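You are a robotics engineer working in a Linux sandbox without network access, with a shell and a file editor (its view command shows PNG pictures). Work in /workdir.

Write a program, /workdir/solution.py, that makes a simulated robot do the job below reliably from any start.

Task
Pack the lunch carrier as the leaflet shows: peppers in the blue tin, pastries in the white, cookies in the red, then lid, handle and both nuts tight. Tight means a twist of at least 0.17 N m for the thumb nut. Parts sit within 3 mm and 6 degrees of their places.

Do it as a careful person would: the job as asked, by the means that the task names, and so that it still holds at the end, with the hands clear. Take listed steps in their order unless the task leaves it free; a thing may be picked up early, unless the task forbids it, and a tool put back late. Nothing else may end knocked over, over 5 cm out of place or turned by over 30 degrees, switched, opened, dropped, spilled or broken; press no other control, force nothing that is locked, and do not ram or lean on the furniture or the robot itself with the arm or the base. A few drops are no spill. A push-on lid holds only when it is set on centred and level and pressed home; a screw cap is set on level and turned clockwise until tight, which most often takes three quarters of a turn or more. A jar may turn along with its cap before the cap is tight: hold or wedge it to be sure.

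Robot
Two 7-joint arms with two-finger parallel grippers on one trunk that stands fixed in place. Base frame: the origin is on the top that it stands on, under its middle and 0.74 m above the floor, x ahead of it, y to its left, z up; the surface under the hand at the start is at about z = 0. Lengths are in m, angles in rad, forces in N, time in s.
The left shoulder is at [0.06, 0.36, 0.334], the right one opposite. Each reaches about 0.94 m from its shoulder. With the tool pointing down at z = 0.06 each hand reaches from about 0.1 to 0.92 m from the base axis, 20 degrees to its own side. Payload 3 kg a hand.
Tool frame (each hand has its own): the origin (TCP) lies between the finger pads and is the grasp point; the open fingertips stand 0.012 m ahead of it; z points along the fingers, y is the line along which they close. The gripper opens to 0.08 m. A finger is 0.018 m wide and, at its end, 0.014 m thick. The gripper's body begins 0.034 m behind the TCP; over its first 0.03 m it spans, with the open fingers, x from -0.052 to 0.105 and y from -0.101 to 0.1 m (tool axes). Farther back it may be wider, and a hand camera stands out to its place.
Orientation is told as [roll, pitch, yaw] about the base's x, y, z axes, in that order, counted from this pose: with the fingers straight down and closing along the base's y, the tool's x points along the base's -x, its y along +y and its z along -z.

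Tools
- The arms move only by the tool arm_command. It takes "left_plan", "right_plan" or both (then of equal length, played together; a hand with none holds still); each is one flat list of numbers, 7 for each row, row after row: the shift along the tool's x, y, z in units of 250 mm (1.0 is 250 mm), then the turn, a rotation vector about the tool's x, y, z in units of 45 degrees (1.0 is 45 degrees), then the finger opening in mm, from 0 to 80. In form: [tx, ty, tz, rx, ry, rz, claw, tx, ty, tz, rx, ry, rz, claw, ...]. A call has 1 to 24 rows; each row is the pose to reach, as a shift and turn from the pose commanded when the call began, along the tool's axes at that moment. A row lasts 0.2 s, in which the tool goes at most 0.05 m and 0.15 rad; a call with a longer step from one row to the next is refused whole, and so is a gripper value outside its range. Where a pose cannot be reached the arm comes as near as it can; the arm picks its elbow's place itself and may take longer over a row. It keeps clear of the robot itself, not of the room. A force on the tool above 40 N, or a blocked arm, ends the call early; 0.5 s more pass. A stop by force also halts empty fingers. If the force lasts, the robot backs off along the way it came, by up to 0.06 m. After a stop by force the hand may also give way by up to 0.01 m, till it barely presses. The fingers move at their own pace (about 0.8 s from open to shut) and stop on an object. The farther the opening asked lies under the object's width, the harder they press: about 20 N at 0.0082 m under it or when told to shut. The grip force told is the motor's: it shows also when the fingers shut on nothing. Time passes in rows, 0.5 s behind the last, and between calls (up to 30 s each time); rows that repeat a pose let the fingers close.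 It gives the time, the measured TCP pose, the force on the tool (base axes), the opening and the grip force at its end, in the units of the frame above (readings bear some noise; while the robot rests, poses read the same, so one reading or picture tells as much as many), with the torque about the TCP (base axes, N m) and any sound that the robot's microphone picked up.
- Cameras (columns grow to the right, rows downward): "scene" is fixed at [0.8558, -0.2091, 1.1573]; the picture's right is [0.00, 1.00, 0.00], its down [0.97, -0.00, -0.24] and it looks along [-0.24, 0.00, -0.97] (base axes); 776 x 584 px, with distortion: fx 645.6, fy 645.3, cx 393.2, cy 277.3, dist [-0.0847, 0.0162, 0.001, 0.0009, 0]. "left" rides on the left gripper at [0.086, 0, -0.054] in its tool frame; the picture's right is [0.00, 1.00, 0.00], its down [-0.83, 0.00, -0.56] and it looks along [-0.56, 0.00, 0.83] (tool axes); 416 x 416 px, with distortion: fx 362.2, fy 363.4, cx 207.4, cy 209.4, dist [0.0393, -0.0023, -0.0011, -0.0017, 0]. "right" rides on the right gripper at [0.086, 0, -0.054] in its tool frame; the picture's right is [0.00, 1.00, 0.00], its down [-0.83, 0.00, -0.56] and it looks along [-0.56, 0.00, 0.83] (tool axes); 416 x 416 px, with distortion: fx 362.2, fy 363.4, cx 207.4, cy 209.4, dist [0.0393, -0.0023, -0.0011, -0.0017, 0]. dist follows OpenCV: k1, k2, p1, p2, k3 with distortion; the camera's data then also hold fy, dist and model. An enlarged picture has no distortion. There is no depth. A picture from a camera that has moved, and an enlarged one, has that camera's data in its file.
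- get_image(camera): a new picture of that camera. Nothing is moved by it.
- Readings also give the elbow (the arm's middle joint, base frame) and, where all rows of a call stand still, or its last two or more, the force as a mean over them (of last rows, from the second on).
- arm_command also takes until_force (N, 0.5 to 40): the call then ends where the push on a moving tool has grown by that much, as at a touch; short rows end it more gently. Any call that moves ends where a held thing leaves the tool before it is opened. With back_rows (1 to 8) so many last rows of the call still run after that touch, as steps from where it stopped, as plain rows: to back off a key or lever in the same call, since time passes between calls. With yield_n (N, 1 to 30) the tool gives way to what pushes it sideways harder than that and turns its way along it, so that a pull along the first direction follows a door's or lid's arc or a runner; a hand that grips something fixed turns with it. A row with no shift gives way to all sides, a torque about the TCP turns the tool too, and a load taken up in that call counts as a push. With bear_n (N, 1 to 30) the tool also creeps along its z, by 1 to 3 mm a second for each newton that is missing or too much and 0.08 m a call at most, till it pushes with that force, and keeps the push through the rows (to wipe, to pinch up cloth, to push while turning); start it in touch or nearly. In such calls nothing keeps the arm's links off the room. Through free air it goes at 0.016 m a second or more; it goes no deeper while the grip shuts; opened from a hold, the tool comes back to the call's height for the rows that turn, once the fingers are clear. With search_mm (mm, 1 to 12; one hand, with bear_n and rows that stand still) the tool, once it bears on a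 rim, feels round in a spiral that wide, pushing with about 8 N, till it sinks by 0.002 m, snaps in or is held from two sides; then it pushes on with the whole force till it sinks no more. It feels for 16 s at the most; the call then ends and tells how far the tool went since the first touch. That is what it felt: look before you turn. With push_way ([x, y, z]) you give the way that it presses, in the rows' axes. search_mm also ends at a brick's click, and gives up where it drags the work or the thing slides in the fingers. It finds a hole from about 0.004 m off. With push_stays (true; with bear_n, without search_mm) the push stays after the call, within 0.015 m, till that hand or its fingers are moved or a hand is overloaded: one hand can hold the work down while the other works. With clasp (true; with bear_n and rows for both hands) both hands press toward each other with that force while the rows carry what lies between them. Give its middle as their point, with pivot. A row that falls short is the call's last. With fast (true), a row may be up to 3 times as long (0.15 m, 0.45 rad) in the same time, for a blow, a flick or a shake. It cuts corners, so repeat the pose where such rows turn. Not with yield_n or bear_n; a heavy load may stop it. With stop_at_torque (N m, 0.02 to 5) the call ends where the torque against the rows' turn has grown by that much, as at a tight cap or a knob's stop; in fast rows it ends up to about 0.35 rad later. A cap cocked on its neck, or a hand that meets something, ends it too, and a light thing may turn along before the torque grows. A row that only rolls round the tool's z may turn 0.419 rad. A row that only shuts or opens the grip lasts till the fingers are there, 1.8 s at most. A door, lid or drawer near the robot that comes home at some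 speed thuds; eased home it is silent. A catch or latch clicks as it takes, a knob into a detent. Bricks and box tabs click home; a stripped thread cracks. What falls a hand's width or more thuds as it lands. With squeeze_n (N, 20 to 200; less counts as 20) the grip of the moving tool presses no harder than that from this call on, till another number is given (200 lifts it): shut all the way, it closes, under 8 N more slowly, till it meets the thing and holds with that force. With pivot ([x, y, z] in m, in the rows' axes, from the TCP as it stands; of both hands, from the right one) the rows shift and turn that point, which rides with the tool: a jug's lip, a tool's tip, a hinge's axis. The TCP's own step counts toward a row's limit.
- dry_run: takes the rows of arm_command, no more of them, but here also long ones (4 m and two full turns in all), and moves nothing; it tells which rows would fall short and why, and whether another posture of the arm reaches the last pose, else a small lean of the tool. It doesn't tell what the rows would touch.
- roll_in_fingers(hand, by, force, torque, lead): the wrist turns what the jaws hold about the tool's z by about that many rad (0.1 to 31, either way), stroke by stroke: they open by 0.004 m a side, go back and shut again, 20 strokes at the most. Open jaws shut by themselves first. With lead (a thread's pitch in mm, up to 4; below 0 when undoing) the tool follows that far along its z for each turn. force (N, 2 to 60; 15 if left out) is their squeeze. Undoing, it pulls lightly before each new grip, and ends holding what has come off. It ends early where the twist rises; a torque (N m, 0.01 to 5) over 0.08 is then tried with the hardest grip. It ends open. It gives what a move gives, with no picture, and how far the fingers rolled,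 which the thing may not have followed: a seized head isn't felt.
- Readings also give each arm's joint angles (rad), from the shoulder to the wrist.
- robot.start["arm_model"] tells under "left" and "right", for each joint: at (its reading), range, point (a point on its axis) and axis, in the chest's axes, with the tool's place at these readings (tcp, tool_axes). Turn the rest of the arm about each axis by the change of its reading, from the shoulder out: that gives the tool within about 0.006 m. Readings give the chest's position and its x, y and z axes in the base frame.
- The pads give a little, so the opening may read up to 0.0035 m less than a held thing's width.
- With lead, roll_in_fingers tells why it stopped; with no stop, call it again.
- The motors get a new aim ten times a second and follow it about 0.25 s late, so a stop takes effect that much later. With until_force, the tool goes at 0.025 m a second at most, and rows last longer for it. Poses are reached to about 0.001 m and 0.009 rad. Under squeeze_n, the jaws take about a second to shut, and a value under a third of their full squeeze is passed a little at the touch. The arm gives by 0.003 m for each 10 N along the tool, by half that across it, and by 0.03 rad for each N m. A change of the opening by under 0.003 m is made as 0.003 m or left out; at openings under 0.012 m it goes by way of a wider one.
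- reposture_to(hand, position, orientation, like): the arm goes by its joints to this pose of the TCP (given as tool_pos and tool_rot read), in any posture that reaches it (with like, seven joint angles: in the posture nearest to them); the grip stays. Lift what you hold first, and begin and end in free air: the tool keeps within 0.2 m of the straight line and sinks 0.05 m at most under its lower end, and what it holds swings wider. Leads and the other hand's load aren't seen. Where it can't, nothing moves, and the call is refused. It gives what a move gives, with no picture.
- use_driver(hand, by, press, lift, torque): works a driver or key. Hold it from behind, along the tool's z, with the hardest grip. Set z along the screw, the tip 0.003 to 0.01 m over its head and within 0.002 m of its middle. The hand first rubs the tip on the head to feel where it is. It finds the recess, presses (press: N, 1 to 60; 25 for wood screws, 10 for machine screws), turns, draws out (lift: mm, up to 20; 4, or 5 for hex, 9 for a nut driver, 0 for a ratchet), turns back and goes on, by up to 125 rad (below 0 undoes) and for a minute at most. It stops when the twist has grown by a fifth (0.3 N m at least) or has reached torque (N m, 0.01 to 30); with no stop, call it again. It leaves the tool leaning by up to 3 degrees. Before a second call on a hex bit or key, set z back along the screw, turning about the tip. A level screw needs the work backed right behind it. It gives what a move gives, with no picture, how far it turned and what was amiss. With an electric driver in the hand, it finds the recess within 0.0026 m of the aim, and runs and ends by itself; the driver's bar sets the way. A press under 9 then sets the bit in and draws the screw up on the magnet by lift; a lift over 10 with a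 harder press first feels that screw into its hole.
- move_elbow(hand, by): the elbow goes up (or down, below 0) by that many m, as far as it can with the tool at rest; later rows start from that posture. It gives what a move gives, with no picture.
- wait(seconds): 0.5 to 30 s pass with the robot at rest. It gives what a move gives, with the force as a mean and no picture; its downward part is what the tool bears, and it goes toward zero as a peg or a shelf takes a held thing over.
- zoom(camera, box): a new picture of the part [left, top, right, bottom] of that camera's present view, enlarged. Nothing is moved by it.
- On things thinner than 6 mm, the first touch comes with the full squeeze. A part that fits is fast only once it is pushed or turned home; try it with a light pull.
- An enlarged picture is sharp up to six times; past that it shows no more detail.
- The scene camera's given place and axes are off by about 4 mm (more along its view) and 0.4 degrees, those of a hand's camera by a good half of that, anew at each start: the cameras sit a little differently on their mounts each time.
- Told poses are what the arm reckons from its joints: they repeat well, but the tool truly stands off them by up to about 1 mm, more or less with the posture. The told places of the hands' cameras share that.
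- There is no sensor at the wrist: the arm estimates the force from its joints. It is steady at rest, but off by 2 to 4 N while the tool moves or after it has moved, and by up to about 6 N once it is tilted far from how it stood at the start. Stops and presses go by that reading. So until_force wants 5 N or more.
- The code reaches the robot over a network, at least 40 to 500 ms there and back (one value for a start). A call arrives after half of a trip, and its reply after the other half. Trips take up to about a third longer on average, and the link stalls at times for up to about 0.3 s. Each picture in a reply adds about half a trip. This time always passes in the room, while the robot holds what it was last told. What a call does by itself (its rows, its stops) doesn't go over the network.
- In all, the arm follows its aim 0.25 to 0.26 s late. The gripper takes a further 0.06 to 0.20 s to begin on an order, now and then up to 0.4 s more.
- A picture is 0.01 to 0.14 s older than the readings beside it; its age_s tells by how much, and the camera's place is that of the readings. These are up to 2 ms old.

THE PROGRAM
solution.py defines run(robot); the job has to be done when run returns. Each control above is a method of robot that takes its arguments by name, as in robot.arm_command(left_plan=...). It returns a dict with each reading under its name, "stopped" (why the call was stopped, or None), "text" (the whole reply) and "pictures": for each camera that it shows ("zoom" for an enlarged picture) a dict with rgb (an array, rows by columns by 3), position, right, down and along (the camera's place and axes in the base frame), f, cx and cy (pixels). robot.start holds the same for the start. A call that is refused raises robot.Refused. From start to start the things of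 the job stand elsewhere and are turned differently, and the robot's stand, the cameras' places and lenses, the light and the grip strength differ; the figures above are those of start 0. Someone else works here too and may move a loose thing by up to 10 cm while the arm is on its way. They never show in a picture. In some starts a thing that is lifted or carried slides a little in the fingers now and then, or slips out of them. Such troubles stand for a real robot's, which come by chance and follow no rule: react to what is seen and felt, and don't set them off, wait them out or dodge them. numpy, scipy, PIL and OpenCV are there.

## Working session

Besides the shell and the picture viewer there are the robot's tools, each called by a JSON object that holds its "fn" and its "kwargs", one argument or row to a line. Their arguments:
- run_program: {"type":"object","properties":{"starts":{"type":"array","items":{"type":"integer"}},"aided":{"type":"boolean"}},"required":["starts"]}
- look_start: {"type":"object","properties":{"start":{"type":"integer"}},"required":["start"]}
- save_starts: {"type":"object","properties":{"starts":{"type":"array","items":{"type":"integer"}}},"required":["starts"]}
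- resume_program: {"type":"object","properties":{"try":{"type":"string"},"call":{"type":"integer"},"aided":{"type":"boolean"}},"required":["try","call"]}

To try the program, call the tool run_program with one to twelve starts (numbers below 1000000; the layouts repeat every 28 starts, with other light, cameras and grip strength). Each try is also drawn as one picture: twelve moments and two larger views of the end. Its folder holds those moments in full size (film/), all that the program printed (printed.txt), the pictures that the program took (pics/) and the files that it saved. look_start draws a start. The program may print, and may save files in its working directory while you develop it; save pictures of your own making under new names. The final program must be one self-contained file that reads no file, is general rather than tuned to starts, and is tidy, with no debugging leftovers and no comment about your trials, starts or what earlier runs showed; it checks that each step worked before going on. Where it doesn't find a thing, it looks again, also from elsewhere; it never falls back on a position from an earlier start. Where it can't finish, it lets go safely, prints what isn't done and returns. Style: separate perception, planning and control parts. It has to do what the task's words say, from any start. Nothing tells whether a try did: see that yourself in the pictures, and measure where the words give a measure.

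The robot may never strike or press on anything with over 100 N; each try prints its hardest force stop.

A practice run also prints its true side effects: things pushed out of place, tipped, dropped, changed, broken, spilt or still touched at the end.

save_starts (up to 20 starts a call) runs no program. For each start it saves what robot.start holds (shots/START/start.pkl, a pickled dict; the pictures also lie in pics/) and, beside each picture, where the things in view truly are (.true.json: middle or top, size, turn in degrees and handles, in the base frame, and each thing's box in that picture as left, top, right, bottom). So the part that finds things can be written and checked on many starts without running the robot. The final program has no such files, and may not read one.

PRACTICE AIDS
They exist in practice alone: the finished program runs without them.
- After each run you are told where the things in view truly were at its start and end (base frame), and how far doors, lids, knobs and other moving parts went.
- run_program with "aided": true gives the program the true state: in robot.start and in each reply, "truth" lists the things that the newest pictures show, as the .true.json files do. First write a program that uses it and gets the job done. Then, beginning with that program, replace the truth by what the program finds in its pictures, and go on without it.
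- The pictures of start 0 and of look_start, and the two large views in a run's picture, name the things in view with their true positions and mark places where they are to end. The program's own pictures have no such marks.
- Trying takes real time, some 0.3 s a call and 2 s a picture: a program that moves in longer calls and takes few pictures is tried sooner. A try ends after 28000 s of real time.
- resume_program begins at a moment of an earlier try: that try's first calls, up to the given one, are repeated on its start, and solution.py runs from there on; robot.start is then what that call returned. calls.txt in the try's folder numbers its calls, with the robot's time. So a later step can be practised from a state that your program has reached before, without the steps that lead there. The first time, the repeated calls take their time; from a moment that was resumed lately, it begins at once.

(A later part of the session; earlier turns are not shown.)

{"fn": "run_program", "kwargs": {
  "starts": [56,57,58,59,60,61,63,64,65,66,67,68],
  "aided": true
}}

```text
start 56: the program ran to its end; ended at 1227 s after 593 calls; force stops 0; side effects: none; picture: runs/034_start56/film.png
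truly, at the start (base frame, m): carrier frame middle [0.47, -0.183, 0.082], turned 16.0 degrees; blue food tin middle [0.604, -0.414, 0.036], turned 4.0 degrees; white food tin middle [0.617, -0.621, 0.03], turned 69.0 degrees; red food tin middle [0.377, -0.409, 0.026], turned 169.0 degrees; stuffed pepper middle [0.638, -0.098, 0.019], turned 173.0 degrees; stuffed pepper middle [0.564, -0.059, 0.029], turned 96.0 degrees; stuffed pepper middle [0.562, 0.189, 0.029], turned -83.0 degrees; stuffed pepper middle [0.544, 0.296, 0.019], turned 3.0 degrees; coiled pastry middle [0.565, 0.056, 0.019], turned 19.0 degrees; coiled pastry middle [0.397, 0.249, 0.019], turned -128.0 degrees; syrup cookie middle [0.48, -0.044, 0.019], turned 160.0 degrees; syrup cookie middle [0.479, 0.059, 0.019], turned 91.0 degrees; syrup cookie middle [0.494, 0.151, 0.019], turned 100.0 degrees; syrup cookie middle [0.477, 0.257, 0.019], turned -14.0 degrees; carrier lid middle [0.398, -0.55, 0.021], turned -179.0 degrees; carrier handle middle [0.409, 0.06, 0.03], turned 91.0 degrees
truly, at the end (base frame, m): carrier frame middle [0.469, -0.181, 0.082], turned 15.0 degrees; blue food tin middle [0.469, -0.182, 0.032], turned 15.0 degrees; white food tin middle [0.469, -0.181, 0.076], turned -165.0 degrees; red food tin middle [0.47, -0.182, 0.11], turned -165.0 degrees; carrier lid middle [0.47, -0.182, 0.135], turned 166.0 degrees; carrier handle middle [0.47, -0.181, 0.17], turned 15.0 degrees; thumb nut middle [0.537, -0.163, 0.158], turned 99.0 degrees; thumb nut middle [0.402, -0.199, 0.158], turned -129.0 degrees; tin board middle [0.52, -0.475, 0.004], turned 90.0 degrees; teal t-shirt middle [0.184, -0.661, 0.031], its own corners (two of the hem, then the upper outer ends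) [[0.15, -0.633, 0.002], [0.208, -0.644, 0.001], [0.27, -0.629, 0.001], [0.136, -0.698, 0.001]], the middle of its top edge [0.241, -0.676, 0.022], 20% lying open
While packing a blue tin: the blue tin is not in the fingers.
The carrier is packed.
[593 1227] end

start 57: the program ran to its end; ended at 1372 s after 700 calls; force stops 0; side effects: none; picture: runs/034_start57/film.png
truly, at the start (base frame, m): carrier frame middle [0.508, -0.178, 0.082], turned 87.0 degrees; blue food tin middle [0.6, -0.429, 0.036], turned -179.0 degrees; white food tin middle [0.582, -0.614, 0.03], turned -102.0 degrees; red food tin middle [0.379, -0.391, 0.026], turned 35.0 degrees; stuffed pepper middle [0.636, -0.103, 0.019], turned 22.0 degrees; stuffed pepper middle [0.703, 0.042, 0.02], turned 99.0 degrees; stuffed pepper middle [0.617, 0.112, 0.029], turned -90.0 degrees; stuffed pepper middle [0.563, 0.206, 0.029], turned 166.0 degrees; coiled pastry middle [0.555, -0.015, 0.019], turned 90.0 degrees; coiled pastry middle [0.645, 0.212, 0.019], turned -166.0 degrees; syrup cookie middle [0.539, 0.067, 0.019], turned 148.0 degrees; syrup cookie middle [0.478, 0.058, 0.019], turned 90.0 degrees; syrup cookie middle [0.393, 0.26, 0.019], turned 19.0 degrees; syrup cookie middle [0.487, 0.212, 0.019], turned 94.0 degrees; carrier lid middle [0.429, -0.559, 0.021], turned 86.0 degrees; carrier handle middle [0.408, 0.06, 0.03], turned 90.0 degrees
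truly, at the end (base frame, m): carrier frame middle [0.509, -0.179, 0.082], turned 86.0 degrees; blue food tin middle [0.509, -0.179, 0.032], turned -94.0 degrees; white food tin middle [0.508, -0.179, 0.076], turned -94.0 degrees; red food tin middle [0.508, -0.18, 0.11], turned 86.0 degrees; carrier lid middle [0.508, -0.179, 0.135], turned 127.0 degrees; carrier handle middle [0.508, -0.18, 0.17], turned 85.0 degrees; thumb nut middle [0.514, -0.109, 0.157], turned 144.0 degrees; thumb nut middle [0.503, -0.249, 0.159], turned -132.0 degrees; tin board middle [0.509, -0.471, 0.004], turned 86.0 degrees; teal t-shirt middle [0.184, -0.661, 0.031], its own corners (two of the hem, then the upper outer ends) [[0.15, -0.633, 0.002], [0.208, -0.644, 0.001], [0.27, -0.629, 0.001], [0.136, -0.698, 0.001]], the middle of its top edge [0.241, -0.676, 0.022], 20% lying open
While packing a pastry: no pastry could be taken up.
While packing a pastry: the pastry is not in the fingers.
The carrier is packed.
[700 1372] end

start 58: the program ran to its end; ended at 1176 s after 624 calls; force stops 0; side effects: none; picture: runs/034_start58/film.png
truly, at the start (base frame, m): carrier frame middle [0.506, -0.17, 0.082], turned -153.0 degrees; blue food tin middle [0.576, -0.423, 0.036], turned -24.0 degrees; white food tin middle [0.658, -0.619, 0.03], turned 88.0 degrees; red food tin middle [0.341, -0.441, 0.023], turned 43.0 degrees; stuffed pepper middle [0.656, -0.1, 0.019], turned -179.0 degrees; stuffed pepper middle [0.657, 0.025, 0.029], turned -33.0 degrees; stuffed pepper middle [0.631, 0.21, 0.029], turned 49.0 degrees; stuffed pepper middle [0.653, 0.309, 0.019], turned -11.0 degrees; coiled pastry middle [0.542, -0.02, 0.019], turned 173.0 degrees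; coiled pastry middle [0.555, 0.075, 0.019], turned 90.0 degrees; syrup cookie middle [0.478, -0.02, 0.019], turned 90.0 degrees; syrup cookie middle [0.478, 0.058, 0.019], turned 90.0 degrees; syrup cookie middle [0.412, 0.18, 0.019], turned 144.0 degrees; syrup cookie middle [0.401, 0.259, 0.019], turned -30.0 degrees; carrier lid middle [0.39, -0.616, 0.021], turned 82.0 degrees; carrier handle middle [0.408, 0.06, 0.03], turned 90.0 degrees
truly, at the end (base frame, m): carrier frame middle [0.509, -0.167, 0.082], turned -145.0 degrees; blue food tin middle [0.509, -0.168, 0.032], turned 35.0 degrees; white food tin middle [0.51, -0.166, 0.076], turned 35.0 degrees; red food tin middle [0.509, -0.167, 0.11], turned 35.0 degrees; carrier lid middle [0.509, -0.167, 0.135], turned 117.0 degrees; carrier handle middle [0.509, -0.168, 0.17], turned 35.0 degrees; thumb nut middle [0.567, -0.127, 0.158], turned -120.0 degrees; thumb nut middle [0.452, -0.207, 0.158], turned 153.0 degrees; tin board middle [0.52, -0.475, 0.004], turned 90.0 degrees; teal t-shirt middle [0.184, -0.661, 0.031], its own corners (two of the hem, then the upper outer ends) [[0.15, -0.633, 0.002], [0.208, -0.644, 0.001], [0.27, -0.629, 0.001], [0.136, -0.698, 0.001]], the middle of its top edge [0.241, -0.676, 0.022], 20% lying open
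While running the second nut down: the nut is not between the fingers.
While tightening the first nut: the nut does not sit in its place.
The carrier is packed.
[624 1176] end

start 59: the program ran to its end; ended at 1218 s after 710 calls; force stops 0; side effects: none; picture: runs/034_start59/film.png
truly, at the start (base frame, m): carrier frame middle [0.468, -0.189, 0.082], turned 91.0 degrees; blue food tin middle [0.641, -0.322, 0.036], turned -37.0 degrees; white food tin middle [0.595, -0.577, 0.03], turned 92.0 degrees; red food tin middle [0.371, -0.448, 0.026], turned -174.0 degrees; stuffed pepper middle [0.649, -0.035, 0.029], turned 99.0 degrees; stuffed pepper middle [0.63, 0.058, 0.029], turned 90.0 degrees; stuffed pepper middle [0.549, 0.288, 0.021], turned 31.0 degrees; stuffed pepper middle [0.641, 0.303, 0.019], turned -2.0 degrees; coiled pastry middle [0.55, -0.032, 0.019], turned -127.0 degrees; coiled pastry middle [0.571, 0.112, 0.019], turned 176.0 degrees; syrup cookie middle [0.465, -0.01, 0.019], turned -126.0 degrees; syrup cookie middle [0.478, 0.058, 0.019], turned 90.0 degrees; syrup cookie middle [0.537, 0.213, 0.019], turned -68.0 degrees; syrup cookie middle [0.451, 0.263, 0.019], turned -128.0 degrees; carrier lid middle [0.445, -0.582, 0.021], turned 92.0 degrees; carrier handle middle [0.408, 0.06, 0.03], turned 90.0 degrees
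truly, at the end (base frame, m): carrier frame middle [0.467, -0.188, 0.082], turned 89.0 degrees; blue food tin middle [0.468, -0.187, 0.032], turned 89.0 degrees; white food tin middle [0.468, -0.187, 0.076], turned 89.0 degrees; red food tin middle [0.467, -0.188, 0.11], turned -91.0 degrees; carrier lid middle [0.467, -0.188, 0.135], turned 136.0 degrees; carrier handle middle [0.467, -0.188, 0.17], turned 89.0 degrees; thumb nut middle [0.466, -0.257, 0.158], turned -1.0 degrees; thumb nut middle [0.469, -0.118, 0.158], turned 146.0 degrees; tin board middle [0.517, -0.487, 0.004], turned 92.0 degrees; teal t-shirt middle [0.184, -0.661, 0.031], its own corners (two of the hem, then the upper outer ends) [[0.15, -0.633, 0.002], [0.208, -0.644, 0.001], [0.27, -0.629, 0.001], [0.136, -0.698, 0.001]], the middle of its top edge [0.241, -0.676, 0.022], 20% lying open
While packing a white tin: the fingers met something on their way down to the white tin.
While packing a cookie: the cookie met something on its way into the red tin.
While packing a cookie: the cookie met something on its way into the red tin.
While packing a cookie: the cookie met something on its way into the red tin.
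While packing a cookie: the cookie met something on its way into the red tin.
While packing a cookie: the cookie met something on its way into the red tin.
While packing a cookie: the cookie met something on its way into the red tin.
The carrier is packed.
[710 1218] end

start 60: the program ran to its end; ended at 1093 s after 535 calls; force stops 0; side effects: none; picture: runs/034_start60/film.png
truly, at the start (base frame, m): carrier frame middle [0.539, -0.178, 0.082], turned -128.0 degrees; blue food tin middle [0.636, -0.357, 0.036], turned -2.0 degrees; white food tin middle [0.647, -0.605, 0.03], turned -61.0 degrees; red food tin middle [0.448, -0.393, 0.026], turned 92.0 degrees; stuffed pepper middle [0.704, -0.048, 0.019], turned 91.0 degrees; stuffed pepper middle [0.667, 0.244, 0.029], turned 172.0 degrees; stuffed pepper middle [0.645, 0.07, 0.029], turned -179.0 degrees; stuffed pepper middle [0.534, 0.328, 0.021], turned -169.0 degrees; coiled pastry middle [0.555, -0.015, 0.019], turned 90.0 degrees; coiled pastry middle [0.555, 0.075, 0.019], turned 90.0 degrees; syrup cookie middle [0.463, -0.028, 0.019], turned -44.0 degrees; syrup cookie middle [0.488, 0.05, 0.019], turned 141.0 degrees; syrup cookie middle [0.628, 0.153, 0.019], turned 126.0 degrees; syrup cookie middle [0.41, 0.259, 0.019], turned -28.0 degrees; carrier lid middle [0.414, -0.58, 0.021], turned -73.0 degrees; carrier handle middle [0.408, 0.06, 0.03], turned 90.0 degrees
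truly, at the end (base frame, m): carrier frame middle [0.54, -0.177, 0.082], turned -128.0 degrees; blue food tin middle [0.54, -0.177, 0.032], turned 52.0 degrees; white food tin middle [0.54, -0.178, 0.076], turned -128.0 degrees; red food tin middle [0.541, -0.177, 0.11], turned 51.0 degrees; carrier lid middle [0.541, -0.177, 0.135], turned -22.0 degrees; carrier handle middle [0.539, -0.177, 0.17], turned 52.0 degrees; thumb nut middle [0.496, -0.232, 0.158], turned 157.0 degrees; thumb nut middle [0.583, -0.122, 0.158], turned -15.0 degrees; tin board middle [0.526, -0.483, 0.004], turned 92.0 degrees; teal t-shirt middle [0.184, -0.661, 0.031], its own corners (two of the hem, then the upper outer ends) [[0.15, -0.633, 0.002], [0.208, -0.644, 0.001], [0.27, -0.629, 0.001], [0.136, -0.698, 0.001]], the middle of its top edge [0.241, -0.676, 0.022], 20% lying open
The carrier is packed.
[535 1092] end

start 61: the program ran to its end; ended at 969 s after 567 calls; force stops 0; side effects: none; picture: runs/034_start61/film.png
truly, at the start (base frame, m): carrier frame middle [0.533, -0.18, 0.082], turned -96.0 degrees; blue food tin middle [0.622, -0.413, 0.036], turned 86.0 degrees; white food tin middle [0.64, -0.591, 0.03], turned 90.0 degrees; red food tin middle [0.417, -0.368, 0.026], turned 5.0 degrees; stuffed pepper middle [0.676, -0.103, 0.019], turned 7.0 degrees; stuffed pepper middle [0.661, 0.065, 0.029], turned 137.0 degrees; stuffed pepper middle [0.63, 0.136, 0.029], turned 90.0 degrees; stuffed pepper middle [0.585, 0.307, 0.019], turned 152.0 degrees; coiled pastry middle [0.555, -0.015, 0.019], turned 90.0 degrees; coiled pastry middle [0.548, 0.082, 0.019], turned 95.0 degrees; syrup cookie middle [0.478, -0.02, 0.019], turned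 90.0 degrees; syrup cookie middle [0.459, 0.044, 0.019], turned -13.0 degrees; syrup cookie middle [0.418, 0.181, 0.019], turned 100.0 degrees; syrup cookie middle [0.408, 0.264, 0.019], turned -15.0 degrees; carrier lid middle [0.486, -0.615, 0.021], turned -88.0 degrees; carrier handle middle [0.408, 0.06, 0.03], turned 90.0 degrees
truly, at the end (base frame, m): carrier frame middle [0.534, -0.177, 0.082], turned -98.0 degrees; blue food tin middle [0.533, -0.177, 0.032], turned -98.0 degrees; white food tin middle [0.534, -0.177, 0.076], turned 82.0 degrees; red food tin middle [0.534, -0.178, 0.11], turned 82.0 degrees; carrier lid middle [0.533, -0.178, 0.135], turned -36.0 degrees; carrier handle middle [0.533, -0.178, 0.17], turned 82.0 degrees; thumb nut middle [0.524, -0.246, 0.158], turned 58.0 degrees; thumb nut middle [0.544, -0.108, 0.157], turned 5.0 degrees; tin board middle [0.541, -0.501, 0.004], turned 86.0 degrees; teal t-shirt middle [0.184, -0.661, 0.031], its own corners (two of the hem, then the upper outer ends) [[0.15, -0.633, 0.002], [0.208, -0.644, 0.001], [0.27, -0.629, 0.001], [0.136, -0.698, 0.001]], the middle of its top edge [0.241, -0.676, 0.022], 20% lying open
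The carrier is packed.
[567 969] end

start 63: the program ran to its end; ended at 1000 s after 583 calls; force stops 0; side effects: none; picture: runs/034_start63/film.png
truly, at the start (base frame, m): carrier frame middle [0.51, -0.155, 0.082], turned 169.0 degrees; blue food tin middle [0.607, -0.37, 0.036], turned 91.0 degrees; white food tin middle [0.609, -0.556, 0.03], turned 91.0 degrees; red food tin middle [0.416, -0.339, 0.026], turned -72.0 degrees; stuffed pepper middle [0.647, -0.06, 0.029], turned -11.0 degrees; stuffed pepper middle [0.63, 0.058, 0.029], turned 90.0 degrees; stuffed pepper middle [0.406, 0.284, 0.022], turned 177.0 degrees; stuffed pepper middle [0.598, 0.193, 0.029], turned 100.0 degrees; coiled pastry middle [0.555, -0.015, 0.019], turned 90.0 degrees; coiled pastry middle [0.555, 0.075, 0.019], turned 90.0 degrees; syrup cookie middle [0.475, -0.039, 0.019], turned -36.0 degrees; syrup cookie middle [0.478, 0.058, 0.019], turned 90.0 degrees; syrup cookie middle [0.481, 0.286, 0.011], turned 57.0 degrees; syrup cookie middle [0.624, 0.128, 0.019], turned -37.0 degrees; carrier lid middle [0.433, -0.57, 0.021], turned 163.0 degrees; carrier handle middle [0.383, 0.149, 0.03], turned -99.0 degrees
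truly, at the end (base frame, m): carrier frame middle [0.51, -0.155, 0.082], turned 167.0 degrees; blue food tin middle [0.51, -0.156, 0.032], turned 167.0 degrees; white food tin middle [0.511, -0.155, 0.076], turned -13.0 degrees; red food tin middle [0.51, -0.156, 0.11], turned 167.0 degrees; carrier lid middle [0.509, -0.156, 0.135], turned 151.0 degrees; carrier handle middle [0.51, -0.156, 0.17], turned 167.0 degrees; thumb nut middle [0.578, -0.17, 0.158], turned -66.0 degrees; thumb nut middle [0.441, -0.14, 0.158], turned 116.0 degrees; teal t-shirt middle [0.184, -0.661, 0.031], its own corners (two of the hem, then the upper outer ends) [[0.15, -0.633, 0.002], [0.208, -0.644, 0.001], [0.27, -0.629, 0.001], [0.136, -0.698, 0.001]], the middle of its top edge [0.241, -0.676, 0.022], 20% lying open; tin board middle [0.533, -0.464, 0.004], turned 91.0 degrees
While packing a blue tin: the blue tin is not in the fingers.
While packing a nut: the nut is not in the fingers.
The carrier is packed.
[583 1000] end

start 64: the program ran to its end; ended at 1152 s after 645 calls; force stops 0; side effects: none; picture: runs/034_start64/film.png
truly, at the start (base frame, m): carrier frame middle [0.451, -0.14, 0.082], turned -178.0 degrees; blue food tin middle [0.638, -0.343, 0.036], turned -81.0 degrees; white food tin middle [0.633, -0.627, 0.03], turned -130.0 degrees; red food tin middle [0.384, -0.382, 0.026], turned -84.0 degrees; stuffed pepper middle [0.664, -0.1, 0.019], turned 22.0 degrees; stuffed pepper middle [0.7, 0.06, 0.019], turned -85.0 degrees; stuffed pepper middle [0.65, 0.125, 0.029], turned -75.0 degrees; stuffed pepper middle [0.643, 0.258, 0.029], turned 100.0 degrees; coiled pastry middle [0.577, -0.003, 0.019], turned -112.0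 degrees; coiled pastry middle [0.41, 0.25, 0.019], turned -57.0 degrees; syrup cookie middle [0.478, -0.02, 0.019], turned 90.0 degrees; syrup cookie middle [0.458, 0.059, 0.019], turned 145.0 degrees; syrup cookie middle [0.571, 0.137, 0.019], turned -74.0 degrees; syrup cookie middle [0.54, 0.076, 0.019], turned -13.0 degrees; carrier lid middle [0.424, -0.629, 0.021], turned -96.0 degrees; carrier handle middle [0.408, 0.06, 0.03], turned 90.0 degrees
truly, at the end (base frame, m): carrier frame middle [0.45, -0.14, 0.082], turned -179.0 degrees; blue food tin middle [0.45, -0.141, 0.032], turned 1.0 degrees; white food tin middle [0.451, -0.141, 0.076], turned 1.0 degrees; red food tin middle [0.451, -0.141, 0.11], turned -179.0 degrees; carrier lid middle [0.451, -0.141, 0.135], turned -95.0 degrees; carrier handle middle [0.451, -0.141, 0.17], turned 1.0 degrees; thumb nut middle [0.52, -0.139, 0.158], turned -165.0 degrees; thumb nut middle [0.38, -0.141, 0.157], turned 151.0 degrees; tin board middle [0.526, -0.477, 0.004], turned 89.0 degrees; teal t-shirt middle [0.184, -0.661, 0.031], its own corners (two of the hem, then the upper outer ends) [[0.15, -0.633, 0.002], [0.208, -0.644, 0.001], [0.27, -0.629, 0.001], [0.136, -0.698, 0.001]], the middle of its top edge [0.241, -0.676, 0.022], 20% lying open
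While packing a blue tin: the blue tin is not in the fingers.
While packing a pastry: the pastry is not in the fingers.
While packing a cookie: the cookie is not in the fingers.
The carrier is packed.
[645 1152] end

start 65: the program ran to its end; ended at 766 s after 315 calls; force stops 0; side effects: none; picture: runs/034_start65/film.png
truly, at the start (base frame, m): carrier frame middle [0.406, -0.188, 0.082], turned 179.0 degrees; blue food tin middle [0.618, -0.38, 0.036], turned 142.0 degrees; white food tin middle [0.616, -0.599, 0.03], turned -70.0 degrees; red food tin middle [0.344, -0.321, 0.023], turned 0.0 degrees; stuffed pepper middle [0.63, -0.02, 0.029], turned 90.0 degrees; stuffed pepper middle [0.63, 0.058, 0.029], turned 90.0 degrees; stuffed pepper middle [0.63, 0.136, 0.029], turned 90.0 degrees; stuffed pepper middle [0.537, 0.252, 0.029], turned -171.0 degrees; coiled pastry middle [0.548, -0.053, 0.019], turned 168.0 degrees; coiled pastry middle [0.556, 0.149, 0.019], turned -49.0 degrees; syrup cookie middle [0.478, -0.02, 0.019], turned 90.0 degrees; syrup cookie middle [0.478, 0.058, 0.019], turned 90.0 degrees; syrup cookie middle [0.478, 0.136, 0.019], turned 90.0 degrees; syrup cookie middle [0.641, 0.216, 0.019], turned -75.0 degrees; carrier lid middle [0.431, -0.499, 0.021], turned -156.0 degrees; carrier handle middle [0.399, 0.033, 0.03], turned 72.0 degrees
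truly, at the end (base frame, m): carrier frame middle [0.405, -0.188, 0.082], turned -179.0 degrees; blue food tin middle [0.405, -0.188, 0.032], turned -179.0 degrees; white food tin middle [0.405, -0.189, 0.076], turned 1.0 degrees; red food tin middle [0.344, -0.321, 0.023], turned 0.0 degrees; coiled pastry middle [0.433, -0.188, 0.071], turned 135.0 degrees; coiled pastry middle [0.377, -0.189, 0.071], turned -17.0 degrees; syrup cookie middle [0.478, -0.02, 0.019], turned 90.0 degrees; syrup cookie middle [0.478, 0.058, 0.019], turned 90.0 degrees; syrup cookie middle [0.478, 0.136, 0.019], turned 90.0 degrees; syrup cookie middle [0.641, 0.216, 0.019], turned -75.0 degrees; carrier lid middle [0.431, -0.499, 0.021], turned -156.0 degrees; carrier handle middle [0.399, 0.033, 0.03], turned 72.0 degrees; thumb nut middle [0.421, 0.166, 0.014], turned 97.0 degrees; thumb nut middle [0.387, 0.241, 0.014], turned 48.0 degrees; tin board middle [0.52, -0.475, 0.004], turned 90.0 degrees; teal t-shirt middle [0.184, -0.661, 0.031], its own corners (two of the hem, then the upper outer ends) [[0.15, -0.633, 0.002], [0.208, -0.644, 0.001], [0.27, -0.629, 0.001], [0.136, -0.698, 0.001]], the middle of its top edge [0.241, -0.676, 0.022], 20% lying open
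While packing a pastry: the pastry does not sit in its place.
While packing a pastry: there is no room for the hand at the pastry.
While packing a pastry: there is no room for the hand at the pastry.
While packing a pastry: there is no room for the hand at the pastry.
While packing a pastry: there is no room for the hand at the pastry.
While packing a pastry: there is no room for the hand at the pastry.
While packing a pastry: there is no room for the hand at the pastry.
Not done: packing a pastry, packing a red tin, packing a cookie, packing a cookie, packing a cookie, packing a cookie, packing a lid, packing a handle, packing a nut, packing a nut, running the second nut down, tightening the first nut, tightening the second nut.
[315 766] end

start 66: the program ran to its end; ended at 1101 s after 564 calls; force stops 0; side effects: none; picture: runs/034_start66/film.png
truly, at the start (base frame, m): carrier frame middle [0.47, -0.08, 0.082], turned 90.0 degrees; blue food tin middle [0.636, -0.246, 0.036], turned 45.0 degrees; white food tin middle [0.611, -0.514, 0.03], turned -33.0 degrees; red food tin middle [0.403, -0.296, 0.026], turned -14.0 degrees; stuffed pepper middle [0.662, 0.053, 0.029], turned -100.0 degrees; stuffed pepper middle [0.651, 0.162, 0.029], turned -125.0 degrees; stuffed pepper middle [0.639, 0.327, 0.029], turned -42.0 degrees; stuffed pepper middle [0.535, 0.308, 0.029], turned 1.0 degrees; coiled pastry middle [0.555, 0.085, 0.019], turned 90.0 degrees; coiled pastry middle [0.554, 0.196, 0.019], turned 159.0 degrees; syrup cookie middle [0.478, 0.08, 0.019], turned 90.0 degrees; syrup cookie middle [0.478, 0.158, 0.019], turned 90.0 degrees; syrup cookie middle [0.46, 0.222, 0.019], turned -154.0 degrees; syrup cookie middle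 [0.503, 0.388, 0.011], turned -82.0 degrees; carrier handle middle [0.385, 0.136, 0.03], turned 108.0 degrees; thumb nut middle [0.642, 0.389, 0.006], turned 169.0 degrees
truly, at the end (base frame, m): carrier frame middle [0.47, -0.08, 0.082], turned 90.0 degrees; blue food tin middle [0.47, -0.08, 0.032], turned 89.0 degrees; white food tin middle [0.47, -0.08, 0.076], turned -90.0 degrees; red food tin middle [0.469, -0.081, 0.11], turned 90.0 degrees; carrier lid middle [0.469, -0.081, 0.135], turned -172.0 degrees; carrier handle middle [0.469, -0.081, 0.17], turned 89.0 degrees; thumb nut middle [0.469, -0.15, 0.159], turned -175.0 degrees; thumb nut middle [0.47, -0.01, 0.157], turned -97.0 degrees; teal t-shirt middle [0.184, -0.561, 0.031], its own corners (two of the hem, then the upper outer ends) [[0.15, -0.533, 0.002], [0.208, -0.544, 0.001], [0.27, -0.529, 0.001], [0.136, -0.598, 0.001]], the middle of its top edge [0.241, -0.576, 0.022], 20% lying open
While packing a cookie: a hand did not get to its goal.
The carrier is packed.
[564 1100] end

start 67: the program ran to its end; ended at 1096 s after 545 calls; force stops 0; side effects: none; picture: runs/034_start67/film.png
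truly, at the start (base frame, m): carrier frame middle [0.476, -0.166, 0.082], turned 89.0 degrees; blue food tin middle [0.632, -0.401, 0.036], turned 22.0 degrees; white food tin middle [0.592, -0.575, 0.03], turned 88.0 degrees; red food tin middle [0.323, -0.305, 0.019], turned -97.0 degrees; stuffed pepper middle [0.63, -0.02, 0.029], turned 90.0 degrees; stuffed pepper middle [0.63, 0.058, 0.029], turned 90.0 degrees; stuffed pepper middle [0.625, 0.307, 0.019], turned 6.0 degrees; stuffed pepper middle [0.418, 0.283, 0.023], turned -28.0 degrees; coiled pastry middle [0.548, -0.023, 0.019], turned 175.0 degrees; coiled pastry middle [0.555, 0.075, 0.019], turned 90.0 degrees; syrup cookie middle [0.478, -0.02, 0.019], turned 90.0 degrees; syrup cookie middle [0.478, 0.058, 0.019], turned 90.0 degrees; syrup cookie middle [0.56, 0.279, 0.015], turned -124.0 degrees; syrup cookie middle [0.411, 0.201, 0.019], turned 3.0 degrees; carrier lid middle [0.427, -0.609, 0.021], turned 39.0 degrees; carrier handle middle [0.408, 0.06, 0.03], turned 90.0 degrees
truly, at the end (base frame, m): carrier frame middle [0.476, -0.167, 0.082], turned 89.0 degrees; blue food tin middle [0.476, -0.166, 0.032], turned 89.0 degrees; white food tin middle [0.476, -0.167, 0.076], turned 89.0 degrees; red food tin middle [0.475, -0.166, 0.11], turned -91.0 degrees; carrier lid middle [0.476, -0.166, 0.135], turned 128.0 degrees; carrier handle middle [0.475, -0.166, 0.17], turned 88.0 degrees; thumb nut middle [0.476, -0.097, 0.157], turned -122.0 degrees; thumb nut middle [0.475, -0.237, 0.158], turned 152.0 degrees; tin board middle [0.521, -0.479, 0.004], turned 88.0 degrees; teal t-shirt middle [0.184, -0.661, 0.031], its own corners (two of the hem, then the upper outer ends)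 [[0.15, -0.633, 0.002], [0.208, -0.644, 0.001], [0.27, -0.629, 0.001], [0.136, -0.698, 0.001]], the middle of its top edge [0.241, -0.676, 0.022], 20% lying open
The carrier is packed.
[545 1096] end

start 68: the program ran to its end; ended at 988 s after 555 calls; force stops 0; side effects: none; picture: runs/034_start68/film.png
truly, at the start (base frame, m): carrier frame middle [0.453, -0.162, 0.082], turned -15.0 degrees; blue food tin middle [0.595, -0.382, 0.036], turned 90.0 degrees; white food tin middle [0.656, -0.621, 0.03], turned -66.0 degrees; red food tin middle [0.393, -0.391, 0.026], turned -125.0 degrees; stuffed pepper middle [0.669, -0.049, 0.029], turned 115.0 degrees; stuffed pepper middle [0.63, 0.058, 0.029], turned 90.0 degrees; stuffed pepper middle [0.63, 0.136, 0.029], turned 90.0 degrees; stuffed pepper middle [0.627, 0.284, 0.022], turned -102.0 degrees; coiled pastry middle [0.563, -0.025, 0.019], turned -99.0 degrees; coiled pastry middle [0.498, 0.157, 0.019], turned 79.0 degrees; syrup cookie middle [0.559, 0.044, 0.019], turned 121.0 degrees; syrup cookie middle [0.492, 0.053, 0.019], turned -166.0 degrees; syrup cookie middle [0.547, 0.271, 0.017], turned 122.0 degrees; syrup cookie middle [0.406, 0.185, 0.019], turned 69.0 degrees; carrier lid middle [0.403, -0.608, 0.021], turned 66.0 degrees; carrier handle middle [0.408, 0.06, 0.03], turned 90.0 degrees
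truly, at the end (base frame, m): carrier frame middle [0.462, -0.161, 0.082], turned -8.0 degrees; blue food tin middle [0.462, -0.162, 0.032], turned 172.0 degrees; white food tin middle [0.462, -0.162, 0.076], turned -7.0 degrees; red food tin middle [0.462, -0.162, 0.11], turned 173.0 degrees; carrier lid middle [0.462, -0.161, 0.135], turned 58.0 degrees; carrier handle middle [0.461, -0.161, 0.17], turned 172.0 degrees; thumb nut middle [0.532, -0.171, 0.158], turned 45.0 degrees; thumb nut middle [0.393, -0.152, 0.158], turned -22.0 degrees; tin board middle [0.52, -0.475, 0.004], turned 90.0 degrees; teal t-shirt middle [0.184, -0.661, 0.031], its own corners (two of the hem, then the upper outer ends) [[0.15, -0.633, 0.002], [0.208, -0.644, 0.001], [0.27, -0.629, 0.001], [0.136, -0.698, 0.001]], the middle of its top edge [0.241, -0.676, 0.022], 20% lying open
While packing a blue tin: the blue tin is not in the fingers.
While tightening the first nut: the nut is not between the fingers.
The carrier is packed.
[555 988] end
```

```bash
cd /workdir; ls runs | tail -20; cat runs/034_start65/log.txt | cut -c1-220 | tail -120
```

```text
032_start289
032_start291
032_start292
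032_start304
033_start17
033_start20
033_start26
033_start51
034_start56
034_start57
034_start58
034_start59
034_start60
034_start61
034_start63
034_start64
034_start65
034_start66
034_start67
034_start68
[ 271  623.2]     arm {'right_plan': 12} r [ 461.6 -188.3  272.5] h-179.9 F[ 1.2 -1.   0.7] Tz0.04 w21.6/0.2  
[ 272  623.2] confirm pastry 
[ 272  623.2]  fit045 check | pastry p=[ 375.1  -187.88   55.58] yaw=1.0 tilt=5.6 q=0.58 d=[-0.19  0.99 -4.67] r=[-0.8   5.52  0.03] | white tin p=[ 404.9  -188.98   54.2 ] yaw=1.0 tilt=0.0 q=0.73 d=[ 0.9  -0.74  0.  ] r
[ 272  623.2] MISHAP in confirm the pastry does not sit in its place
[ 272  623.2] seek -> False cpu 2.2
[ 272  623.2] fill pastry
[ 272  623.2] fetch pastry
[ 272  623.2] inspect pastry
[ 273  626.8]     arm {'right_plan': 3} r [ 436.4 -165.8  230.1] h-160.0 F[-0.8 -0.4  1.3] Tz0.11 w21.6/0.1  
[ 275  630.3]     arm {'right_plan': 12} r [ 408.  -245.3  230.3] h119.8 F[-0.1  0.7  1.3] Tz-0.04 w21.6/0.1  
[ 276  630.3]  fit046 locate | pastry p=[ 374.57 -187.51   55.73] yaw=-0.0 tilt=4.7 q=0.71 d=[0. 0. 0.] r=[0. 0. 0.] slips [[-0.2, 0.4, -0.1], [0.2, -0.4, 0.1]] pastry at [ 374.79 -188.35   66.17] lodges True cpu 4
[ 276  630.3] inspect -> pastry p=[ 374.57 -187.51   55.73] yaw=-0.0 tilt=4.7 q=0.71 cpu 4.7
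[ 276  630.3] choose pastry  
[ 276  630.3] choose -> none cpu 0.7
[ 276  630.3] rearrange pastry
[ 276  630.3] choose pastry  
[ 276  630.3] choose -> none cpu 10.2
[ 276  630.3] MISHAP in rearrange there is no room for the hand at the pastry
[ 276  630.3] take_stock
[ 276  630.3] survey
[ 277  649.7]     arm {'left_plan': 16, 'right_plan': 16} l [399.  150.  461.6] h0.1 F[-0.1 -0.1  1. ] Tz-0.03 w52.4/0.0 r [ 308.  -420.5  485.4] h0.1 F[ 0.3 -1.   1. ] Tz-0.17 w21.6/0.0  
[ 280  653.0]     arm {'left_plan': 6, 'right_plan': 6} l [560.2 250.4 356.7] h0.2 F[ 0.1 -1.7  0.2] Tz-0.06 w52.4/0.1 r [ 520.  -280.8  426.8] h0.2 F[-1.5 -1.6 -0.1] Tz0.09 w21.6/0.1  
[ 283  656.3]     arm {'left_plan': 6, 'right_plan': 6} l [560.   31.  356.5] h0.2 F[-0.5  0.  -0.3] Tz0.03 w52.4/0.1 r [ 540.7 -520.   427.1] h0.2 F[-1.5 -2.7 -0.7] Tz-0.08 w21.6/0.0  
[ 285  656.3] survey -> 
food mat p=[520.71 105.31   0.  ] yaw=-0.1 tilt=0.0 q=0.78
tin mat p=[ 520.5  -474.56   -0.  ] yaw=0.2 tilt=0.0 q=0.65
leaflet p=[318.34 105.53   0.  ] yaw=-0.6 tilt=0.0 q=0.78
pastry p=[ 374.57 -187.51   55.73] yaw=-0.0 tilt=4.7 q=0.71
lid p=[ 430.   -499.19    8.  ] yaw=-0.0 tilt=0.0 q=0.90
cookie p=[477.29 137.67   8.  ] yaw=0.0 tilt=0.0 q=0.88
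cookie p=[477.09 -19.04   8.  ] yaw=0.0 tilt=0.0 q=0.85
cookie p=[640.69 218.03   8.  ] yaw=-0.0 tilt=0.0 q=0.85
nut p=[420.18 167.78   8.  ] yaw=0.0 tilt=0.0 q=0.84
nut p=[386.01 242.85   8.  ] yaw=-0.0 tilt=0.0 q=0.84
cookie p=[477.44  59.15   8.  ] yaw=-0.0 tilt=0.0 q=0.80
handle p=[398.14  34.38   8.  ] yaw=71.7 tilt=0.0 q=0.74
red tin p=[ 344.01 -320.69    5.52] yaw=0.1 tilt=7.7 q=0.67
frame p=[ 404.13 -188.35    0.  ] yaw=1.1 tilt=0.0 q=0.65
blue tin p=[ 404.13 -188.35    4.3 ] yaw=1.1 tilt=0.0 q=0.73
pepper p=[ 426.07 -166.06   10.3 ] yaw=-134.1 tilt=0.0 q=0.80
pepper p=[ 382.45 -213.35   10.3 ] yaw=45.9 tilt=0.0 q=0.63
pepper p=[ 381.38 -167.93   10.3 ] yaw=-43.8 tilt=0.0 q=0.80
pepper p=[ 427.78 -212.46   10.3 ] yaw=135.7 tilt=0.0 q=0.77
white tin p=[ 404.13 -188.34   54.2 ] yaw=1.1 tilt=0.0 q=0.74
pastry p=[ 431.86 -187.72   60.2 ] yaw=-179.4 tilt=0.0 q=0.76 cpu 16.1
[ 285  656.3] seek 
[ 286  676.9]     arm {'right_plan': 16} r [ 391.4 -272.8  273. ] h100.1 F[ 1.  -0.7  2.3] Tz0.02 w21.6/0.1  
[ 287  678.0]     elbow right [ 0.01 -0.59  0.25  2.79  0.19  0.94 -1.64]  
[ 289  681.5]     arm {'right_plan': 12} r [ 462.2 -189.1  273. ] h179.9 F[-0.5 -1.4  1.3] Tz-0.05 w21.6/0.1  
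[ 290  681.5] confirm pastry 
[ 290  681.5]  fit047 check | pastry p=[ 374.89 -187.8    55.25] yaw=1.1 tilt=6.9 q=0.60 d=[-0.29  1.26 -5.03] r=[-1.05  6.82  0.05] | white tin p=[ 404.94 -189.13   54.2 ] yaw=0.9 tilt=0.0 q=0.74 d=[ 0.81 -0.78  0.  ] r
[ 290  681.5] MISHAP in confirm the pastry does not sit in its place
[ 290  681.5] seek -> False cpu 1.6
[ 290  681.5] fill pastry
[ 290  681.5] fetch pastry
[ 290  681.5] inspect pastry
[ 291  687.5]     arm {'left_plan': 13} l [315.2  57.2 363.4] h-70.2 F[ 1.3 -0.2  0.8] Tz-0.1 w52.4/0.1  
[ 292  688.9]     arm {'right_plan': 3} r [ 437.2 -165.9  230.2] h-160.1 F[ 0.  -0.9  1.7] Tz0.04 w21.6/0.0  
[ 294  692.4]     arm {'right_plan': 12} r [ 408.6 -245.1  230.8] h119.8 F[ 1.1 -1.3  1.3] Tz-0.06 w21.6/0.0  
[ 295  692.4]  fit048 locate | pastry p=[ 374.93 -187.32   56.12] yaw=-101.9 tilt=6.4 q=0.72 d=[0. 0. 0.] r=[0. 0. 0.] slips [[0.9, -0.1, -0.5], [-0.9, 0.2, 0.4]] pastry at [ 374.98 -188.28   66.3 ] lodges True cpu 3
[ 295  692.4] inspect -> pastry p=[ 374.93 -187.32   56.12] yaw=-101.9 tilt=6.4 q=0.72 cpu 4.0
[ 295  692.4] choose pastry  
[ 295  692.4] choose -> none cpu 0.5
[ 295  692.4] rearrange pastry
[ 295  692.4] choose pastry  
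[ 295  692.4] choose -> none cpu 9.7
[ 295  692.4] MISHAP in rearrange there is no room for the hand at the pastry
[ 295  692.4] take_stock
[ 295  692.4] survey
[ 296  710.4]     arm {'left_plan': 16, 'right_plan': 16} l [398.7 149.5 461.8] h0.0 F[ 1.3 -1.2 -0.9] Tz0.05 w52.4/0.1 r [ 307.8 -419.9  485.2] h-0.3 F[-0.2 -1.4  1.3] Tz-0.03 w21.6/0.1  
[ 297  711.6]     elbow right [-0.41 -0.81  0.13  2.34  0.03  1.81 -0.32]  
[ 300  714.3]     arm {'left_plan': 6, 'right_plan': 6} l [560.6 250.6 356.5] h0.2 F[ 1.5 -1.6  0.1] Tz-0.04 w52.4/0.1 r [ 520.5 -278.9  427.2] h0.3 F[-0.9 -1.1 -0.2] Tz-0.1 w21.6/0.0  
[ 303  716.9]     arm {'left_plan': 6, 'right_plan': 6} l [560.3  29.2 356.7] h-0.2 F[ 1.2 -1.2 -0.4] Tz-0.09 w52.4/0.1 r [ 540.2 -519.7  427.3] h0.2 F[-0.8 -1.3 -3.1] Tz0.03 w21.6/0.0  
[ 305  716.9] survey -> 
food mat p=[520.71 105.31   0.  ] yaw=-0.1 tilt=0.0 q=0.78
tin mat p=[ 520.5  -474.56   -0.  ] yaw=0.2 tilt=0.0 q=0.65
leaflet p=[318.34 105.53   0.  ] yaw=-0.6 tilt=0.0 q=0.78
pastry p=[ 374.93 -187.32   56.12] yaw=-101.9 tilt=6.4 q=0.72
lid p=[ 429.9 -499.2    8. ] yaw=-0.0 tilt=0.0 q=0.90
cookie p=[477.23 137.53   8.  ] yaw=0.0 tilt=0.0 q=0.87
cookie p=[476.97 -19.07   8.  ] yaw=-0.0 tilt=0.0 q=0.86
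cookie p=[640.52 217.94   8.  ] yaw=-0.0 tilt=0.0 q=0.85
nut p=[420.07 167.62   8.  ] yaw=0.0 tilt=0.0 q=0.84
nut p=[385.9  242.71   8.  ] yaw=-0.0 tilt=0.0 q=0.83
cookie p=[477.36  59.04   8.  ] yaw=-0.0 tilt=0.0 q=0.80
handle p=[398.11  34.26   8.  ] yaw=71.8 tilt=0.0 q=0.75
red tin p=[ 344.02 -320.67    5.55] yaw=0.0 tilt=8.2 q=0.66
frame p=[ 404.07 -188.25    0.  ] yaw=1.0 tilt=0.0 q=0.65
blue tin p=[ 404.07 -188.25    4.3 ] yaw=1.0 tilt=0.0 q=0.73
pepper p=[ 426.02 -165.98   10.3 ] yaw=-134.2 tilt=0.0 q=0.80
pepper p=[ 382.37 -213.24   10.3 ] yaw=45.8 tilt=0.0 q=0.63
pepper p=[ 381.33 -167.82   10.3 ] yaw=-43.9 tilt=0.0 q=0.80
pepper p=[ 427.7  -212.38   10.3 ] yaw=135.7 tilt=0.0 q=0.77
white tin p=[ 404.07 -188.25   54.2 ] yaw=1.0 tilt=0.0 q=0.74
pastry p=[ 431.8  -187.65   60.2 ] yaw=-179.5 tilt=0.0 q=0.76 cpu 14.5
[ 305  716.9] seek 
[ 306  735.3]     arm {'left_plan': 13} l [314.2  59.5 363.1] h-70.0 F[1.1 0.5 1. ] Tz-0.06 w52.4/0.0  
[ 307  739.2]     arm {'right_plan': 16} r [ 390.6 -272.4  273.4] h100.1 F[-0.1 -2.1  0.5] Tz0.02 w21.6/0.0  
[ 309  742.8]     arm {'right_plan': 12} r [ 462.3 -188.4  272.7] h180.0 F[ 0.5 -1.8 -1.2] Tz0.0 w21.6/0.1  
[ 310  742.8] confirm pastry 
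[ 310  742.8]  fit049 check | pastry p=[ 375.04 -188.     55.52] yaw=1.1 tilt=6.6 q=0.60 d=[-0.16  1.1  -4.75] r=[-1.87  6.34  0.1 ] | white tin p=[ 404.89 -189.05   54.2 ] yaw=1.0 tilt=0.0 q=0.74 d=[ 0.82 -0.8   0.  ] r
[ 310  742.8] MISHAP in confirm the pastry does not sit in its place
[ 310  742.8] seek -> False cpu 1.4
[ 310  742.8] fill pastry
[ 310  742.8] fetch pastry
[ 310  742.8] inspect pastry
[ 311  745.6]     arm {'right_plan': 3} r [ 437.2 -166.7  230.5] h-160.1 F[ 0.1 -1.5  0.2] Tz0.1 w21.6/0.0  
[ 313  749.0]     arm {'right_plan': 12} r [ 408.  -244.9  231.6] h120.0 F[ 0.2 -0.1  1. ] Tz0.06 w21.6/0.2  
[ 314  749.0]  fit050 locate | pastry p=[ 375.11 -187.69   56.17] yaw=-0.0 tilt=4.2 q=0.72 d=[0. 0. 0.] r=[0. 0. 0.] slips [[1.4, -0.2, -0.6], [-1.3, 0.1, 0.6]] pastry at [ 375.34 -188.42   66.65] lodges True cpu 3
[ 314  749.0] inspect -> pastry p=[ 375.11 -187.69   56.17] yaw=-0.0 tilt=4.2 q=0.72 cpu 3.3
[ 314  749.0] choose pastry  
[ 314  749.0] choose -> none cpu 0.5
[ 314  749.0] rearrange pastry
[ 314  749.0] choose pastry  
[ 314  749.0] choose -> none cpu 9.0
[ 314  749.0] MISHAP in rearrange there is no room for the hand at the pastry
[ 314  749.0] FAILED packing a pastry
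[ 314  749.0] retire
[ 315  766.3]     arm {'left_plan': 18, 'right_plan': 18} l [479.7 500.5 360.3] h0.0 F[-0.7 -1.2  1.1] Tz0.04 w52.4/0.1 r [ 430.3 -650.2  361. ] h0.1 F[-0.2 -0.8 -0.1] Tz0.07 w21.6/0.1  
[ 315  766.3] end
```

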